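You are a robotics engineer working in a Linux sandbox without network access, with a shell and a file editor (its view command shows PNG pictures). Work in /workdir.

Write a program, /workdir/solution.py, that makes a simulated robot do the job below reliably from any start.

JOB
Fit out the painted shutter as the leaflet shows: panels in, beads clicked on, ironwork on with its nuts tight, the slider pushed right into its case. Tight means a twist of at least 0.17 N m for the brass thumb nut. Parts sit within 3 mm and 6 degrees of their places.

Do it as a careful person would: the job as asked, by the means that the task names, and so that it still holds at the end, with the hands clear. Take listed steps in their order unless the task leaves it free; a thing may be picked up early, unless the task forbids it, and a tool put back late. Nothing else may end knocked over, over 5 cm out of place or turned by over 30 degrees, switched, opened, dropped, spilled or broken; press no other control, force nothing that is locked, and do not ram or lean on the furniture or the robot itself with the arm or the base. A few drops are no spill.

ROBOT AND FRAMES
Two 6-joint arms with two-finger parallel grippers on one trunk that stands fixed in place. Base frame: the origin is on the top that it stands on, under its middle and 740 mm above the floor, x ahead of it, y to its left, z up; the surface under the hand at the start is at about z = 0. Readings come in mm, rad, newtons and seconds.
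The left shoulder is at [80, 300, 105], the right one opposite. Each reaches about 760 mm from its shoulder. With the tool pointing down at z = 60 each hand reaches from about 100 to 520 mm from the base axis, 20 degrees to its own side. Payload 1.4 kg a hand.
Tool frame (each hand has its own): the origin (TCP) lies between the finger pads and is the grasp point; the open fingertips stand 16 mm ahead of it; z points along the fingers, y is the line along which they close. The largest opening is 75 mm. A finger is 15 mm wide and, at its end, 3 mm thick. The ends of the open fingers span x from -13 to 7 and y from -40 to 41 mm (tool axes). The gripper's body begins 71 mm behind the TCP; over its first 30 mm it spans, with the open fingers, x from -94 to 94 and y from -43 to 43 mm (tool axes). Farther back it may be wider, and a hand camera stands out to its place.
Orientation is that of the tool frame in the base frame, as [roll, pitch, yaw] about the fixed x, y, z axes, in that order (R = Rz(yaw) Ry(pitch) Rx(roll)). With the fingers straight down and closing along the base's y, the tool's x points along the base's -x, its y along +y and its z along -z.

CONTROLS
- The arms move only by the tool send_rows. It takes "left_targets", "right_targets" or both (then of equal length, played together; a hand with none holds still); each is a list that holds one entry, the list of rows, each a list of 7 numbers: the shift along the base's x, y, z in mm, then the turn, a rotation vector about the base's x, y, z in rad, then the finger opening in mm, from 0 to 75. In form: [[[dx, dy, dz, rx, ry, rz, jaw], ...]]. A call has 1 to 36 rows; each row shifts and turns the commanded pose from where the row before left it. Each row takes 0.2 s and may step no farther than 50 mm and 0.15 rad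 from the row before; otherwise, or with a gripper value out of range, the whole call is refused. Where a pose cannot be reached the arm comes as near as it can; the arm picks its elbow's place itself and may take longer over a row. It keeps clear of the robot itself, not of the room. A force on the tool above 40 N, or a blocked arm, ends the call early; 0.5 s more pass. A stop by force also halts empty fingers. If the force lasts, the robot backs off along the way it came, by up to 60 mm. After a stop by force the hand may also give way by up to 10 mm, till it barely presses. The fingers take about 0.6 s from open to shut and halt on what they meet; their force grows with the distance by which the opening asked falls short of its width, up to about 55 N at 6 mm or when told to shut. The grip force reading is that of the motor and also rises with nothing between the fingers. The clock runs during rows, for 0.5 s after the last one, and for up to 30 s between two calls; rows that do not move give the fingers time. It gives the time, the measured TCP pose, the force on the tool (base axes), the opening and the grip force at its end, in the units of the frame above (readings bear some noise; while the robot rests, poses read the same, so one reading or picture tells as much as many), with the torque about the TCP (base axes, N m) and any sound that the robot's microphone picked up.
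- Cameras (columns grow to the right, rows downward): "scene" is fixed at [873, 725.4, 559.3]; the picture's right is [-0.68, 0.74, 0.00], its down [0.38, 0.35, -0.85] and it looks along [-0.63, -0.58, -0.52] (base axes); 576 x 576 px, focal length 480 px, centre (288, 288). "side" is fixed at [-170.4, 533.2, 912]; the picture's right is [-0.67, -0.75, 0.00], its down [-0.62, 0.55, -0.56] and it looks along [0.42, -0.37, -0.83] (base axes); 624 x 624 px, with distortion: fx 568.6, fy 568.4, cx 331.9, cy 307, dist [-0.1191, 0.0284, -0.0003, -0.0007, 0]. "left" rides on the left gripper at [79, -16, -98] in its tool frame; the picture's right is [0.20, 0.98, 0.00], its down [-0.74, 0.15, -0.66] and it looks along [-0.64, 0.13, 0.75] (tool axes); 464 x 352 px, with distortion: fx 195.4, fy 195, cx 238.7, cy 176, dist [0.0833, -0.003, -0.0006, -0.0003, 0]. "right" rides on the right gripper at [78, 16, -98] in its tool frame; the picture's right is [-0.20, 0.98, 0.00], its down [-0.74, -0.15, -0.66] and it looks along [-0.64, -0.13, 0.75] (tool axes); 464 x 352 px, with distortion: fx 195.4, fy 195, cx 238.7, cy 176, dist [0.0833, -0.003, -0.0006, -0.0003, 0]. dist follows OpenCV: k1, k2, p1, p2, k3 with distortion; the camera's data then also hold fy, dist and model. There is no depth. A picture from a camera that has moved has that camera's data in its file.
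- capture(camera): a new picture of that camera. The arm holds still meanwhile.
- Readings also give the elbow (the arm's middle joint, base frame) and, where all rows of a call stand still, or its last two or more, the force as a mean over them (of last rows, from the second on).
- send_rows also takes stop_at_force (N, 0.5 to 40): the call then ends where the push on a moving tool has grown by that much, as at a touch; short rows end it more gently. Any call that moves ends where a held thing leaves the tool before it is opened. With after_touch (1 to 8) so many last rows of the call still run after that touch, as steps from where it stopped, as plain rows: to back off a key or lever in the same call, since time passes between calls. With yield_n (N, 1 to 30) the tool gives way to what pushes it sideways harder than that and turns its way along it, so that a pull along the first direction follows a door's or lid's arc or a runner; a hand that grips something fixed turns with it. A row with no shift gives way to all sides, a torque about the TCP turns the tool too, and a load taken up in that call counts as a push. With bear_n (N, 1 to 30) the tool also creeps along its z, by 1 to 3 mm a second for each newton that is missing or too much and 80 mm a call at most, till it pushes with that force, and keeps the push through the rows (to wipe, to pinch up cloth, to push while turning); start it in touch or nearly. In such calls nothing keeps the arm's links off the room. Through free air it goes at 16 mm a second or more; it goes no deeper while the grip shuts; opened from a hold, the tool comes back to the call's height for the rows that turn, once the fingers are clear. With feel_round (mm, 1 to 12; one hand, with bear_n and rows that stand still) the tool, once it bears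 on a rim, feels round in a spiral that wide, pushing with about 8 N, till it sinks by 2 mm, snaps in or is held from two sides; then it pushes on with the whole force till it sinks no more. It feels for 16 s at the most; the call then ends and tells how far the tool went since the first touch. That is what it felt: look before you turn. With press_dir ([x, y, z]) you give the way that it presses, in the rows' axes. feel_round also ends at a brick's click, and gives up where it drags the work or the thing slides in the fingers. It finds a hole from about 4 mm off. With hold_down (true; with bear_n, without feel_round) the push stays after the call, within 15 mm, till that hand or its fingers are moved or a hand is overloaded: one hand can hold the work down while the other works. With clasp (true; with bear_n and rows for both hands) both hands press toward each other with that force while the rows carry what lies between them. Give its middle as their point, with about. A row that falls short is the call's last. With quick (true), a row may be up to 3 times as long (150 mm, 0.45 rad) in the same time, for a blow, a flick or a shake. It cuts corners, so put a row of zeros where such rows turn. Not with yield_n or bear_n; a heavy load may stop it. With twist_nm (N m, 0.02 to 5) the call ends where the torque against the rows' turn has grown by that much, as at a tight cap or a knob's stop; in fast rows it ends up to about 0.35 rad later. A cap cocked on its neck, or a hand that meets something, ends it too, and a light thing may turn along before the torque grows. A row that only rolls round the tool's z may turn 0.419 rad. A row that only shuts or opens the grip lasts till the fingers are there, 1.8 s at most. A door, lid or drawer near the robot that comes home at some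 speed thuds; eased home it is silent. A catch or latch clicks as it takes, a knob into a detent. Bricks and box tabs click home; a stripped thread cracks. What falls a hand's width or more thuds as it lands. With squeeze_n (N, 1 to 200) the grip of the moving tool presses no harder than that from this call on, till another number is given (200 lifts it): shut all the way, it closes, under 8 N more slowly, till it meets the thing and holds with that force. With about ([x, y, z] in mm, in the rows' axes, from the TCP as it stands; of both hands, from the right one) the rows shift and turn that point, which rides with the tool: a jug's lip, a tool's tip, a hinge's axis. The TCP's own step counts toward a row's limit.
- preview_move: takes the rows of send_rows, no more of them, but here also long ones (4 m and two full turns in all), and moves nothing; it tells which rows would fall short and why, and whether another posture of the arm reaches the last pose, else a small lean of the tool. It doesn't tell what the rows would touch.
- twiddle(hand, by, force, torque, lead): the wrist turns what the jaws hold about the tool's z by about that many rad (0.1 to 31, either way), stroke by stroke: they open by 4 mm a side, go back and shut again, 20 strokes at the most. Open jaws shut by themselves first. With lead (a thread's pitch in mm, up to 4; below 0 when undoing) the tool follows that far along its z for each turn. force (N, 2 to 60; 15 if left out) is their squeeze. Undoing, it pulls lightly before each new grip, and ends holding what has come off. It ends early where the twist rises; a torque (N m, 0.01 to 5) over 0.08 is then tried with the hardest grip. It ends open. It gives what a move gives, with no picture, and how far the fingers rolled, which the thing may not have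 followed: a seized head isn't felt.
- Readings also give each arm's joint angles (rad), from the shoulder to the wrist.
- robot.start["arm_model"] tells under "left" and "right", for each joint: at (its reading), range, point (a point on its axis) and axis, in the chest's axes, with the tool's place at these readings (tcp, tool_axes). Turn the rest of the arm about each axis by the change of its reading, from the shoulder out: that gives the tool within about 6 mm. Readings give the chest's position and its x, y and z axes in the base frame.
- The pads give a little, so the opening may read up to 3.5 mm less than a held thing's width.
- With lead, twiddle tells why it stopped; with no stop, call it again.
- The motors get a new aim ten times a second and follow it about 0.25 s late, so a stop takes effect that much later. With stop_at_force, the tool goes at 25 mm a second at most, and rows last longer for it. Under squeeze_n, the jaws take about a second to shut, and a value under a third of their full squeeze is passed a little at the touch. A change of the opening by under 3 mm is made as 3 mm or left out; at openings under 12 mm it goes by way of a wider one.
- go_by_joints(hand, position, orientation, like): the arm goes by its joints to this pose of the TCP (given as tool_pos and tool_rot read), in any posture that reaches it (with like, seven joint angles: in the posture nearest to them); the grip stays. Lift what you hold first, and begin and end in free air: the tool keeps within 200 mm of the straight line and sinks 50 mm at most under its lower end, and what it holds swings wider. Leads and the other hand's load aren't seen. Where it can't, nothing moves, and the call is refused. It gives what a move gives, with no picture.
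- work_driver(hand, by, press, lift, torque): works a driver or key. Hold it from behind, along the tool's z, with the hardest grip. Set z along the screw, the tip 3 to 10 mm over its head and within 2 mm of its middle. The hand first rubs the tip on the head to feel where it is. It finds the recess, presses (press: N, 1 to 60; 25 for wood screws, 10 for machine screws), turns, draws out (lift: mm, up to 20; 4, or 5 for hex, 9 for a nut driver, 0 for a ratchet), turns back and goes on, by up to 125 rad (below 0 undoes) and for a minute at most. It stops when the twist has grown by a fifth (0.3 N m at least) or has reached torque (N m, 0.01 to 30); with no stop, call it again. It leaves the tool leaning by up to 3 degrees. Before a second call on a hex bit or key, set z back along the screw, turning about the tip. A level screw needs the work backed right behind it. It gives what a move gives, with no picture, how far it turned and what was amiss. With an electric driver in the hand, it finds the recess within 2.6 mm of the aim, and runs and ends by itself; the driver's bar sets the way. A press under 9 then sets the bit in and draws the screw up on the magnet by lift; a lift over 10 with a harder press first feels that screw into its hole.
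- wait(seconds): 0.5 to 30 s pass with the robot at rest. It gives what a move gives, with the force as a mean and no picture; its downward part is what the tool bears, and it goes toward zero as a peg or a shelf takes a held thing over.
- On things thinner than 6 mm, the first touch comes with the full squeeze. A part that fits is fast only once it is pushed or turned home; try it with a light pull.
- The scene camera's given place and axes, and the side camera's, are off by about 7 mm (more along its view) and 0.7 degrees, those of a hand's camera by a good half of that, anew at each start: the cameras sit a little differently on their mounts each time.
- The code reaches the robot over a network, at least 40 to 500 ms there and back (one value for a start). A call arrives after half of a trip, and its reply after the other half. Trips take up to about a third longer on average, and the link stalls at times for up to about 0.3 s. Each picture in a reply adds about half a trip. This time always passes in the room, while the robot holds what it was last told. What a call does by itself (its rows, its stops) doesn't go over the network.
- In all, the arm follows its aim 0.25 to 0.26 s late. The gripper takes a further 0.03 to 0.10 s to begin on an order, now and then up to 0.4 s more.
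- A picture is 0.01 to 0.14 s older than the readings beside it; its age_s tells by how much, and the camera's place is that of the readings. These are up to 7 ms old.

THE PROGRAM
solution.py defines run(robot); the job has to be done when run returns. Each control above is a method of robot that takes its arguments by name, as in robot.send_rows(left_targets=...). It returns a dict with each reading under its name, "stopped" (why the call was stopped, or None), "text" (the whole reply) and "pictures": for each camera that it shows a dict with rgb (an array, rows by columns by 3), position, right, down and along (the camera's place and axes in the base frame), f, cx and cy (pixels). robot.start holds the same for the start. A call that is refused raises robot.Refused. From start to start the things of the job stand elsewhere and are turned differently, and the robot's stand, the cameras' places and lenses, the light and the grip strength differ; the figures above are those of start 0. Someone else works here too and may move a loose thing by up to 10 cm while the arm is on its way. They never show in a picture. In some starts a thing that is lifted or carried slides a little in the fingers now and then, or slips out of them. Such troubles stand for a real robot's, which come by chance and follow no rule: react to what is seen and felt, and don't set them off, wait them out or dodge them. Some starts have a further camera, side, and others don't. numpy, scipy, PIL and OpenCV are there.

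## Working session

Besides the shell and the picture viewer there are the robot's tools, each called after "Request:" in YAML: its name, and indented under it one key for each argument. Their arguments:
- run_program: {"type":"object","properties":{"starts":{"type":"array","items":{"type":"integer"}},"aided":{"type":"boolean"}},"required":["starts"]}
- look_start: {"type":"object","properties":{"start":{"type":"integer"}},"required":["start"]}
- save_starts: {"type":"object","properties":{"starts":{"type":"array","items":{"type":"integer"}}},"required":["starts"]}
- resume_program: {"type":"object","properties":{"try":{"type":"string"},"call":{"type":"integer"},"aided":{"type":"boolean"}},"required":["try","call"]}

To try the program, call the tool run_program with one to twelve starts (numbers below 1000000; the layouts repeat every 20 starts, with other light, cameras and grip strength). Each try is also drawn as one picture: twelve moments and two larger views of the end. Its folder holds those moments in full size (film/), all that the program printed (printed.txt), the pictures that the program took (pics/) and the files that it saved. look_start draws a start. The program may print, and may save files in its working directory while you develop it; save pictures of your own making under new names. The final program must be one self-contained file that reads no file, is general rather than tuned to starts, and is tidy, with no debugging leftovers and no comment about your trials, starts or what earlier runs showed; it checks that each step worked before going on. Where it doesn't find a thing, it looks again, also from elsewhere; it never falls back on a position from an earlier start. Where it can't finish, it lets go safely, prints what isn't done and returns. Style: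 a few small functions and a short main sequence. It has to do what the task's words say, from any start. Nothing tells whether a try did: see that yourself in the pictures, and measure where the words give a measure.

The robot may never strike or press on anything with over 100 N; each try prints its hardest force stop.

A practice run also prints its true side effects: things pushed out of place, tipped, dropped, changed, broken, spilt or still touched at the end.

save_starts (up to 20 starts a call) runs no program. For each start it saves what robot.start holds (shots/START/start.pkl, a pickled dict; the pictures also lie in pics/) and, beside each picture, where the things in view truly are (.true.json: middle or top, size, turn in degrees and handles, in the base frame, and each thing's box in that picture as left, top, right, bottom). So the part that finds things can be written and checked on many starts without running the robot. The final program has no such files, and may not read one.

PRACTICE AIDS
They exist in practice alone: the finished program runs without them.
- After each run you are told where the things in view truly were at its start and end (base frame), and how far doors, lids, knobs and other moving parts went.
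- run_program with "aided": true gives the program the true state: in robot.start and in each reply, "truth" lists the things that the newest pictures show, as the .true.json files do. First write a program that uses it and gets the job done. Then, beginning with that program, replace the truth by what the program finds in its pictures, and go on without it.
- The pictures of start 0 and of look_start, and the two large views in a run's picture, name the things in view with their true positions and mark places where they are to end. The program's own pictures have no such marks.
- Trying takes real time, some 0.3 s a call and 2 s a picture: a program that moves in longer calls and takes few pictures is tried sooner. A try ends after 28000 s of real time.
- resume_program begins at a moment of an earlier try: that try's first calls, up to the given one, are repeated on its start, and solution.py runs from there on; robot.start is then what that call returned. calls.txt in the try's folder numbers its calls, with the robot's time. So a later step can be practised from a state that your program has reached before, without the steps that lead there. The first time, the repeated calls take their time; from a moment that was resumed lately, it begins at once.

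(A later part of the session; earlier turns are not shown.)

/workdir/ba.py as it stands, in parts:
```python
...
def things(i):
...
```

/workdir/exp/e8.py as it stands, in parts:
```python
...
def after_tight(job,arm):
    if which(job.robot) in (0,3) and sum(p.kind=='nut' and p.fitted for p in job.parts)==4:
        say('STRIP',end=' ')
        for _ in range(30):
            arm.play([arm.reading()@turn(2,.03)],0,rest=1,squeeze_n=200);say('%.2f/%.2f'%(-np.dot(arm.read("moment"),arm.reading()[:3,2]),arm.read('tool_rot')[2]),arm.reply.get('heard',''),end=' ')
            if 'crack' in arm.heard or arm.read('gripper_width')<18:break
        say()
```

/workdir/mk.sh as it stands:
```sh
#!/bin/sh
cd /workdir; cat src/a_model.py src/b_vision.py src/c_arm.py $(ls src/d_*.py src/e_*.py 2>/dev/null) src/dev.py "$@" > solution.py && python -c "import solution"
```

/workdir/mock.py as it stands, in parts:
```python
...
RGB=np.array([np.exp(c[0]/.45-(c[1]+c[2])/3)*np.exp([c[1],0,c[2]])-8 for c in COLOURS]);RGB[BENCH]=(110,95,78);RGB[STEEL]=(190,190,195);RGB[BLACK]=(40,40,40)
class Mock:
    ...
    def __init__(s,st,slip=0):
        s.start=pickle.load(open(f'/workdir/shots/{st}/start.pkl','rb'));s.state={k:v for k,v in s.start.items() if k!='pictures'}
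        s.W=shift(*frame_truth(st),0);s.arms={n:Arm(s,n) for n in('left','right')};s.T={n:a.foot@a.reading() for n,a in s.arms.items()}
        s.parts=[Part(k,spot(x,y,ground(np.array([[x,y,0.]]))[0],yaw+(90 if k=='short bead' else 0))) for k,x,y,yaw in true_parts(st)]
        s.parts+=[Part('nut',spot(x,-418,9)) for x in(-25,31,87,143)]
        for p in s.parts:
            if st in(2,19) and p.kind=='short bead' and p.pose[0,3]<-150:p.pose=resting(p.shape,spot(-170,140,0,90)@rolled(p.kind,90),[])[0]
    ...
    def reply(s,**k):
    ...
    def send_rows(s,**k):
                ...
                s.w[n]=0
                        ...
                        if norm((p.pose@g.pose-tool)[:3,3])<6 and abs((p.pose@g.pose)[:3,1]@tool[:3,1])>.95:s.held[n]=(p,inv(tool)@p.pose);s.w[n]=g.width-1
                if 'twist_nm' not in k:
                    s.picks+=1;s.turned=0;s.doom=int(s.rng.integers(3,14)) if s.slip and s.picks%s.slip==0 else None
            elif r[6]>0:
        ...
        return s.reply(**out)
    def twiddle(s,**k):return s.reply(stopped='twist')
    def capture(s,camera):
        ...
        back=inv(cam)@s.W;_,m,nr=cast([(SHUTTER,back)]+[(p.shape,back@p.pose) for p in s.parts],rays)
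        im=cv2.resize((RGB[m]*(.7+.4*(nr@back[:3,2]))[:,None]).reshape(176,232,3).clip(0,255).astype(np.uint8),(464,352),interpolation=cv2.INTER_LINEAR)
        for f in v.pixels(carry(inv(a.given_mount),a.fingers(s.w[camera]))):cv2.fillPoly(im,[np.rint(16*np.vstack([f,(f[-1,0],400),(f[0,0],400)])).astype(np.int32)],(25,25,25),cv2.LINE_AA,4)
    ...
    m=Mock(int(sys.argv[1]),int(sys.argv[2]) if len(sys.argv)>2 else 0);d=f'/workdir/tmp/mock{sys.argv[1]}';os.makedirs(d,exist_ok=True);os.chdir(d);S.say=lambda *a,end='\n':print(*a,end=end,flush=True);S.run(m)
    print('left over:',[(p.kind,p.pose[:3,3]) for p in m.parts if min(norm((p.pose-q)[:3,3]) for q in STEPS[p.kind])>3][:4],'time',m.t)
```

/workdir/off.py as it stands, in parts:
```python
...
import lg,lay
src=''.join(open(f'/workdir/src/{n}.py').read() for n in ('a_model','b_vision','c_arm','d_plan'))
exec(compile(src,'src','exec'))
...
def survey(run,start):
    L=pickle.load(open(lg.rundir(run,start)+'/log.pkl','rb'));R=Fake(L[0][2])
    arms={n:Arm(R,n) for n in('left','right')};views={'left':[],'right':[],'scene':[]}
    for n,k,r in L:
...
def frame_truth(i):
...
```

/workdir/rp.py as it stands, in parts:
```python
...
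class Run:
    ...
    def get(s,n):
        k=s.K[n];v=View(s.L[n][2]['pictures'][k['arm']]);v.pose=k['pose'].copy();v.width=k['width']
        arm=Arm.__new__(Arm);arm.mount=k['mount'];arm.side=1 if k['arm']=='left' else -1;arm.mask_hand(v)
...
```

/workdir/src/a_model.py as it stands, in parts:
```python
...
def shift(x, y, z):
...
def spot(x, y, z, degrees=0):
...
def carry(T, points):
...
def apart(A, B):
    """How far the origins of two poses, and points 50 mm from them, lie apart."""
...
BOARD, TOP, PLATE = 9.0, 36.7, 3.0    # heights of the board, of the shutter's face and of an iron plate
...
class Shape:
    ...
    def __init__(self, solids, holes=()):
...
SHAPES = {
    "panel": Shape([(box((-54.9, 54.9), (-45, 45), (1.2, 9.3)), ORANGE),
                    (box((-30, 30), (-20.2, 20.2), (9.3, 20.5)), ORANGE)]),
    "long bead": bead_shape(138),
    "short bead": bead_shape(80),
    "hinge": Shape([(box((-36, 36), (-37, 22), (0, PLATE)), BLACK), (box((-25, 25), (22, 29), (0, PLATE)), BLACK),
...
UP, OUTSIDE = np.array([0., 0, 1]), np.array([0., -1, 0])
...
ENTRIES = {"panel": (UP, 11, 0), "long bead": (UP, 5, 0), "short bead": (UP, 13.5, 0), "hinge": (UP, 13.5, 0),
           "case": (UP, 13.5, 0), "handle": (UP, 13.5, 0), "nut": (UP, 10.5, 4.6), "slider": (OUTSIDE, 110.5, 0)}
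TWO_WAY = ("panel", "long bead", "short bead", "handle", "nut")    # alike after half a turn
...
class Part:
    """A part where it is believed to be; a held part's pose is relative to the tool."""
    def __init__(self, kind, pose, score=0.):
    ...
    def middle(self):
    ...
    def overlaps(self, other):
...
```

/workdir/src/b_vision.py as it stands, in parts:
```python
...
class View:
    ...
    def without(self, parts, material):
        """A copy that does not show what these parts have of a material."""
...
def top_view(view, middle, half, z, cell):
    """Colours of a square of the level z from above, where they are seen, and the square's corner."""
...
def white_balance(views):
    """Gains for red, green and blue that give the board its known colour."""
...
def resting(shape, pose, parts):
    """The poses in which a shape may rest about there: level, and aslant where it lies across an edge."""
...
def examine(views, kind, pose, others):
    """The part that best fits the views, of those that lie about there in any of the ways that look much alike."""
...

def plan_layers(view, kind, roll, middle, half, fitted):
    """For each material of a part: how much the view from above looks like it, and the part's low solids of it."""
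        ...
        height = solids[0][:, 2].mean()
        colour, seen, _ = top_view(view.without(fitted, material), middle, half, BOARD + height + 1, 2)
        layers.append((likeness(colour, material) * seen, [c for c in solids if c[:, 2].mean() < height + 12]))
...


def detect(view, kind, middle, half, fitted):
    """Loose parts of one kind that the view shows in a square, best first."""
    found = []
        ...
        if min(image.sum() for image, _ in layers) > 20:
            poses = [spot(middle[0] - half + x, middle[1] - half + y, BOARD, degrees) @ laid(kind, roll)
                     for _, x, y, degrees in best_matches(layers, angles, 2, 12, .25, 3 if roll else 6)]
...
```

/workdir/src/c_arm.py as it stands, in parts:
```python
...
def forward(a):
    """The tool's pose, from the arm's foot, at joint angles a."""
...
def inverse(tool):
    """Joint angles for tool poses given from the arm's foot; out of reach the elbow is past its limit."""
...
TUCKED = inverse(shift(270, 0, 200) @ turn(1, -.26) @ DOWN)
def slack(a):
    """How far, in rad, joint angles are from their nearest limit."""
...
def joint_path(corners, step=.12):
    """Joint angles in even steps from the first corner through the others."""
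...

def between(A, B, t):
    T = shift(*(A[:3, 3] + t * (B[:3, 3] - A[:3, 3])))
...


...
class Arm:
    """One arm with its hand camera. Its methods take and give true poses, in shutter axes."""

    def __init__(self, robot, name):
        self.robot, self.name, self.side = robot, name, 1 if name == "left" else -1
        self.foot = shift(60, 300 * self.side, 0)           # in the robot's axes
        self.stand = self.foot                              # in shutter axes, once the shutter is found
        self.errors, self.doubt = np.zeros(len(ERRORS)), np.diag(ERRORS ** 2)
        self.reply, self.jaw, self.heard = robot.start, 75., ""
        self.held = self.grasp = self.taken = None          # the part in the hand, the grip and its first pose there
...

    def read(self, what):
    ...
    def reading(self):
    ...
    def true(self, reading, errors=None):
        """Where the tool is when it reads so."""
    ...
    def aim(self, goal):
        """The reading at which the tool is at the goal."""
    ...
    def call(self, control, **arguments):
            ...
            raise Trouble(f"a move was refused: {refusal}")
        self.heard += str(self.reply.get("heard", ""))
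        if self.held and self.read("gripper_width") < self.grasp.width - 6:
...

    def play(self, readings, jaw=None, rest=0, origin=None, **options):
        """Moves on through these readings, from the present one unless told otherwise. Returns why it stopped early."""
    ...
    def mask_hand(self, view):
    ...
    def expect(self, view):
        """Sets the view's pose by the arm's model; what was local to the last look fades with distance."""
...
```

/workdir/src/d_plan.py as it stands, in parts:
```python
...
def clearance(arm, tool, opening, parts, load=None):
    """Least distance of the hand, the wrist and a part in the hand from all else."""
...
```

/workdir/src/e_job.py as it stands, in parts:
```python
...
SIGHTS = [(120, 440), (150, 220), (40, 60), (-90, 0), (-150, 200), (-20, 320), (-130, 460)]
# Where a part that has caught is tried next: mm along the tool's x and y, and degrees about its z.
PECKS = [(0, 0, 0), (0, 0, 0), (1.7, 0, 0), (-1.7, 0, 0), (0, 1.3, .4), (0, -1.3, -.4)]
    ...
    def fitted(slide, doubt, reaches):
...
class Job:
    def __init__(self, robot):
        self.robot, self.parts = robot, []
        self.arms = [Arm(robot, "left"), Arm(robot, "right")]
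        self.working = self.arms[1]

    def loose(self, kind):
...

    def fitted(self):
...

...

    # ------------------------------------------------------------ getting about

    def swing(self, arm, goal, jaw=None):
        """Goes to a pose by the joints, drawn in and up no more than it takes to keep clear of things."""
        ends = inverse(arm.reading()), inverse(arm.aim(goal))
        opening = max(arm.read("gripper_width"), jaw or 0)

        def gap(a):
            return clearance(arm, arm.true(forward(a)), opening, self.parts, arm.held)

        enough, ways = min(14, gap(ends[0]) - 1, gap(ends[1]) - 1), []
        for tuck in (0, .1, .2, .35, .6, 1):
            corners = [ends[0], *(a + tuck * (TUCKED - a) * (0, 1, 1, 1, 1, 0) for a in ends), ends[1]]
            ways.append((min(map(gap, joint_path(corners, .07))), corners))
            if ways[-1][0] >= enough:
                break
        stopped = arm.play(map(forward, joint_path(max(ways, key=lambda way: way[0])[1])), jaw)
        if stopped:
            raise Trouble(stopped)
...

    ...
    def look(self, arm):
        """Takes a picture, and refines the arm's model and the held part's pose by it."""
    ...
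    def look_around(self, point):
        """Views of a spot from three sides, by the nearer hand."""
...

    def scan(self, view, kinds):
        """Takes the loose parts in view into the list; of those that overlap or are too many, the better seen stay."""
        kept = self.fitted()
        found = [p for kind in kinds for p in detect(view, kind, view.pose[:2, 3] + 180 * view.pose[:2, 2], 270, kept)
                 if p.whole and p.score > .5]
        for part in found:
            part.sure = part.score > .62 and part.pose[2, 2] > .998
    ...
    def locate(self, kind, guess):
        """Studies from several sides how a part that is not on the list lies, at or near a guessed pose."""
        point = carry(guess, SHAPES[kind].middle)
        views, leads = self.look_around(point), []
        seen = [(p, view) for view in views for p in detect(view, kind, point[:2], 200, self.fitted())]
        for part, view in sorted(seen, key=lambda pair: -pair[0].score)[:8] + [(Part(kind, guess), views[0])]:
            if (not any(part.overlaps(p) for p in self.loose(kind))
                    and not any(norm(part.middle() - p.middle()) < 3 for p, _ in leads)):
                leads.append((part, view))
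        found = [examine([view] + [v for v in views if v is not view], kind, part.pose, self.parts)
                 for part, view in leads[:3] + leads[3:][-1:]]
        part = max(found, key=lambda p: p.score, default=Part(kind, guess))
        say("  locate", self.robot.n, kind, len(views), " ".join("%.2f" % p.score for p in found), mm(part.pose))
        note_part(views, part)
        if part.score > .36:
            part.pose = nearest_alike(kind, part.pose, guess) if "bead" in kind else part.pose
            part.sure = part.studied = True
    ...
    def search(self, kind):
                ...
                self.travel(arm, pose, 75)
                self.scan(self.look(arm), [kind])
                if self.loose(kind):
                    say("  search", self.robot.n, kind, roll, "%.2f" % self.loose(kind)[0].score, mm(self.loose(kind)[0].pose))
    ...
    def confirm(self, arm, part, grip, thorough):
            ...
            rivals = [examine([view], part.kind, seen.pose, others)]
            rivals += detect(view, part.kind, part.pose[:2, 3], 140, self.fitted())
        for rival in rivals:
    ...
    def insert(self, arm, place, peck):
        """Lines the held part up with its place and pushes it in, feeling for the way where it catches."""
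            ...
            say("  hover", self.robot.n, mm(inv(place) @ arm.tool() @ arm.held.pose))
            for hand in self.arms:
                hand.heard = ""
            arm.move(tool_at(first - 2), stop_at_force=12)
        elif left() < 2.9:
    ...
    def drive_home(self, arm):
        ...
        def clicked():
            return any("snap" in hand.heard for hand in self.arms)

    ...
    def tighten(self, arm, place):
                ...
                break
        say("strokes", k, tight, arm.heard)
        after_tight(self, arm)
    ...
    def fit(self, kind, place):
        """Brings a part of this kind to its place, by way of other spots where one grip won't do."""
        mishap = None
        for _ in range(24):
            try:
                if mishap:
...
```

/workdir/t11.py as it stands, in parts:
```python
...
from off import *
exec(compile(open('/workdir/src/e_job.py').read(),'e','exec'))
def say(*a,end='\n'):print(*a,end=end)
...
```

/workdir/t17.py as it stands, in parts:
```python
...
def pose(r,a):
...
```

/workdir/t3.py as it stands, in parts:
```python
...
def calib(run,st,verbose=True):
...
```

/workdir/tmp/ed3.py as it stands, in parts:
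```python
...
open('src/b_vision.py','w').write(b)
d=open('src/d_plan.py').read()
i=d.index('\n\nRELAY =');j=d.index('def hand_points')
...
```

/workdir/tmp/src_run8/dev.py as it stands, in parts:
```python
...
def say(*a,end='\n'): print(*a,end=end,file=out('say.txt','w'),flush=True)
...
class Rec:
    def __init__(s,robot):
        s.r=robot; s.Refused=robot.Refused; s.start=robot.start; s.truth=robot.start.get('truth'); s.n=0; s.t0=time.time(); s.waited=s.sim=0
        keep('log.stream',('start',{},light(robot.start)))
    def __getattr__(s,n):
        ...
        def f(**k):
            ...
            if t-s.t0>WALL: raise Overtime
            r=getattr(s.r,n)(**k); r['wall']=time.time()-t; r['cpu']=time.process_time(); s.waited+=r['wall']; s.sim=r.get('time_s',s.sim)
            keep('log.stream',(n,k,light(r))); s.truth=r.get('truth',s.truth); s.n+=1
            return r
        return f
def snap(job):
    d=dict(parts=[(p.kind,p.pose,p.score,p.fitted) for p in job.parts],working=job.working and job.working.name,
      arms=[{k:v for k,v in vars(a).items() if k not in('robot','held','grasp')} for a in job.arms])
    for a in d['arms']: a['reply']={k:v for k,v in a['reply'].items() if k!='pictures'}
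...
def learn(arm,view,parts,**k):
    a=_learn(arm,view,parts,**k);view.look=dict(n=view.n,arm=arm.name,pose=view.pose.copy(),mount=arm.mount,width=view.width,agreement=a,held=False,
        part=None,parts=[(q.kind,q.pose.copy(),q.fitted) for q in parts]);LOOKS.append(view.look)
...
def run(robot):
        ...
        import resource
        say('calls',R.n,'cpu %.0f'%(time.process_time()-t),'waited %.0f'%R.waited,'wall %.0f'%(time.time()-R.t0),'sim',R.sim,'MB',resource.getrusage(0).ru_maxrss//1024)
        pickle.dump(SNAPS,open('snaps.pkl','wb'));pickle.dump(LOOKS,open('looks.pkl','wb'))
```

```bash
cd /workdir && cat > ed.py <<'E'
def sub(path,old,new,count=1):
    s=open(path).read();assert s.count(old)>=1,(path,old);open(path,'w').write(s.replace(old,new,count))
A,B,C,D,J=['/workdir/src/'+n for n in('a_model.py','b_vision.py','c_arm.py','d_plan.py','e_job.py')]
E
python - <<'E'
from ed import *
sub(A,'"nut": (UP, 10.5, 4.6)','"nut": (UP, 10.5, 4.2)')
sub(C,'''    def __init__(self, robot, name):
        self.robot, self.name, self.side = robot, name, 1 if name == "left" else -1
''','''    def __init__(self, robot, name, sounds):
        self.robot, self.name, self.sounds, self.side = robot, name, sounds, 1 if name == "left" else -1
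''')
sub(C,'self.reply, self.jaw, self.heard = robot.start, 75., ""','self.reply, self.jaw = robot.start, 75.')
sub(C,'self.heard += str(self.reply.get("heard", ""))','self.sounds.add(str(self.reply.get("heard", "")))')
sub(J,'''        self.robot, self.parts = robot, []
        self.arms = [Arm(robot, "left"), Arm(robot, "right")]
''','''        self.robot, self.parts, self.sounds = robot, [], set()
        self.arms = [Arm(robot, name, self.sounds) for name in ("left", "right")]
''')
sub(J,'''            for hand in self.arms:
                hand.heard = ""
''','''            self.sounds.clear()
''')
sub(J,'any("snap" in hand.heard for hand in self.arms)','any("snap" in sound for sound in self.sounds)')
sub(J,'say("strokes", k, tight, arm.heard)','say("strokes", k, tight, self.sounds)')
sub(J,'''        mishap = None
        for _ in range(24):''','''        mishap = None
        self.sounds.clear()
        for _ in range(24):''')
sub('mock.py',"s.arms={n:Arm(s,n) for","s.arms={n:Arm(s,n,set()) for")
sub('mock.py',"    def twiddle(s,**k)","    def preview_move(s,**k):\n        assert len(list(k.values())[0][0])<=36;s.previews=getattr(s,'previews',0)+1;return {'every row is in reach':1,'text':''}\n    def twiddle(s,**k)")
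sub('mock.py',"'time',m.t)","'time',m.t,'previews',getattr(m,'previews',0))")
sub('off.py',"Arm(R,n) for","Arm(R,n,set()) for")
sub('src/dev.py',"if k not in('robot','held','grasp')}","if k not in('robot','held','grasp','sounds','previewed')}")
sub('src/dev.py',"mount=arm.mount,width","mount=arm.mount,gains=arm.gains,width")
sub('rp.py',"v.width=k['width']","v.width=k['width'];v.rgb*=k.get('gains',1)")
sub('src/dev.py',"r=getattr(s.r,n)(**k);","r=getattr(s.r,n)(**k)\n            if n=='preview_move': s.previews+=1;return r\n           ")
sub('src/dev.py',"s.waited=s.sim=0","s.waited=s.sim=s.previews=0")
sub('src/dev.py',"say('calls',R.n,","say('calls',R.n,'previews',R.previews,")
sub('exp/e8.py',"'crack' in arm.heard","'crack' in str(arm.sounds)")
E
sed -n 19,30p src/dev.py; ./mk.sh exp/full.py && (timeout 500 python -u mock.py 19 > tmp/m19.txt 2>&1 & timeout 500 python -u mock.py 11 4 > tmp/m11.txt 2>&1; wait; tail -n 3 tmp/m19.txt tmp/m11.txt | cut -c1-300; grep -c TROUBLE tmp/m19.txt tmp/m11.txt; grep -h FAILED tmp/m19.txt tmp/m11.txt)
```

```text
def light(r): return {**r,'pictures':{c:None for c in r.get('pictures',{})}}
class Rec:
    def __init__(s,robot):
        s.r=robot; s.Refused=robot.Refused; s.start=robot.start; s.truth=robot.start.get('truth'); s.n=0; s.t0=time.time(); s.waited=s.sim=s.previews=0
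        keep('log.stream',('start',{},light(robot.start)))
    def __getattr__(s,n):
        if n.startswith('__'): raise AttributeError(n)
        def f(**k):
            t=time.time()
            if t-s.t0>WALL: raise Overtime
            r=getattr(s.r,n)(**k)
            if n=='preview_move': s.previews+=1;return r
==> tmp/m19.txt <==
  stop 9 -0.00 (-0.0 0.0 -1.1 0.0 0.0 -0.0) F[ 0.4 -0.4  0. ] w23.0  -0.00 -0.00 -0.00 -0.00 -0.00 -0.00 -0.00 -0.00 -0.00 -0.00 -0.00 -0.00 -0.00 -0.00 -0.00 -0.00 
  stop 19 -0.00 (0.0 0.0 -0.0 0.0 0.0 -0.0) F[ 0.4 -0.4  0. ] w23.0  -0.00 -0.00 -0.00 -0.00 -0.00 -0.00 -0.00 -0.00 -0.00 -0.00 -0.00 -0.00 -0.00 -0.00 -0.00 -0.00 strokes 20 False {''}
  TROUBLE 1365 it does not sit fast in its place F[ 0.4 -0.4  0. ] w75.0 

==> tmp/m11.txt <==
   mock drop short bead 180 [   0.1 -240.2   22.9]
  TROUBLE 747 it slipped out of the fingers F[ 0.9  0.  -0.2] w0.0 
  locate 755 short bead 3 0.88 0.54 (-0.1 -240.3 8.8 -0.3 0.0 15.8)
tmp/m19.txt:7
tmp/m11.txt:10
FAILED hinge 0 it was not found
FAILED hinge 0 it was not found
FAILED hinge 1 it was not found
FAILED hinge 1 it was not found
FAILED case 0 it was not found
FAILED case 0 it was not found
FAILED handle 0 it was not found
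FAILED handle 0 it was not found
```

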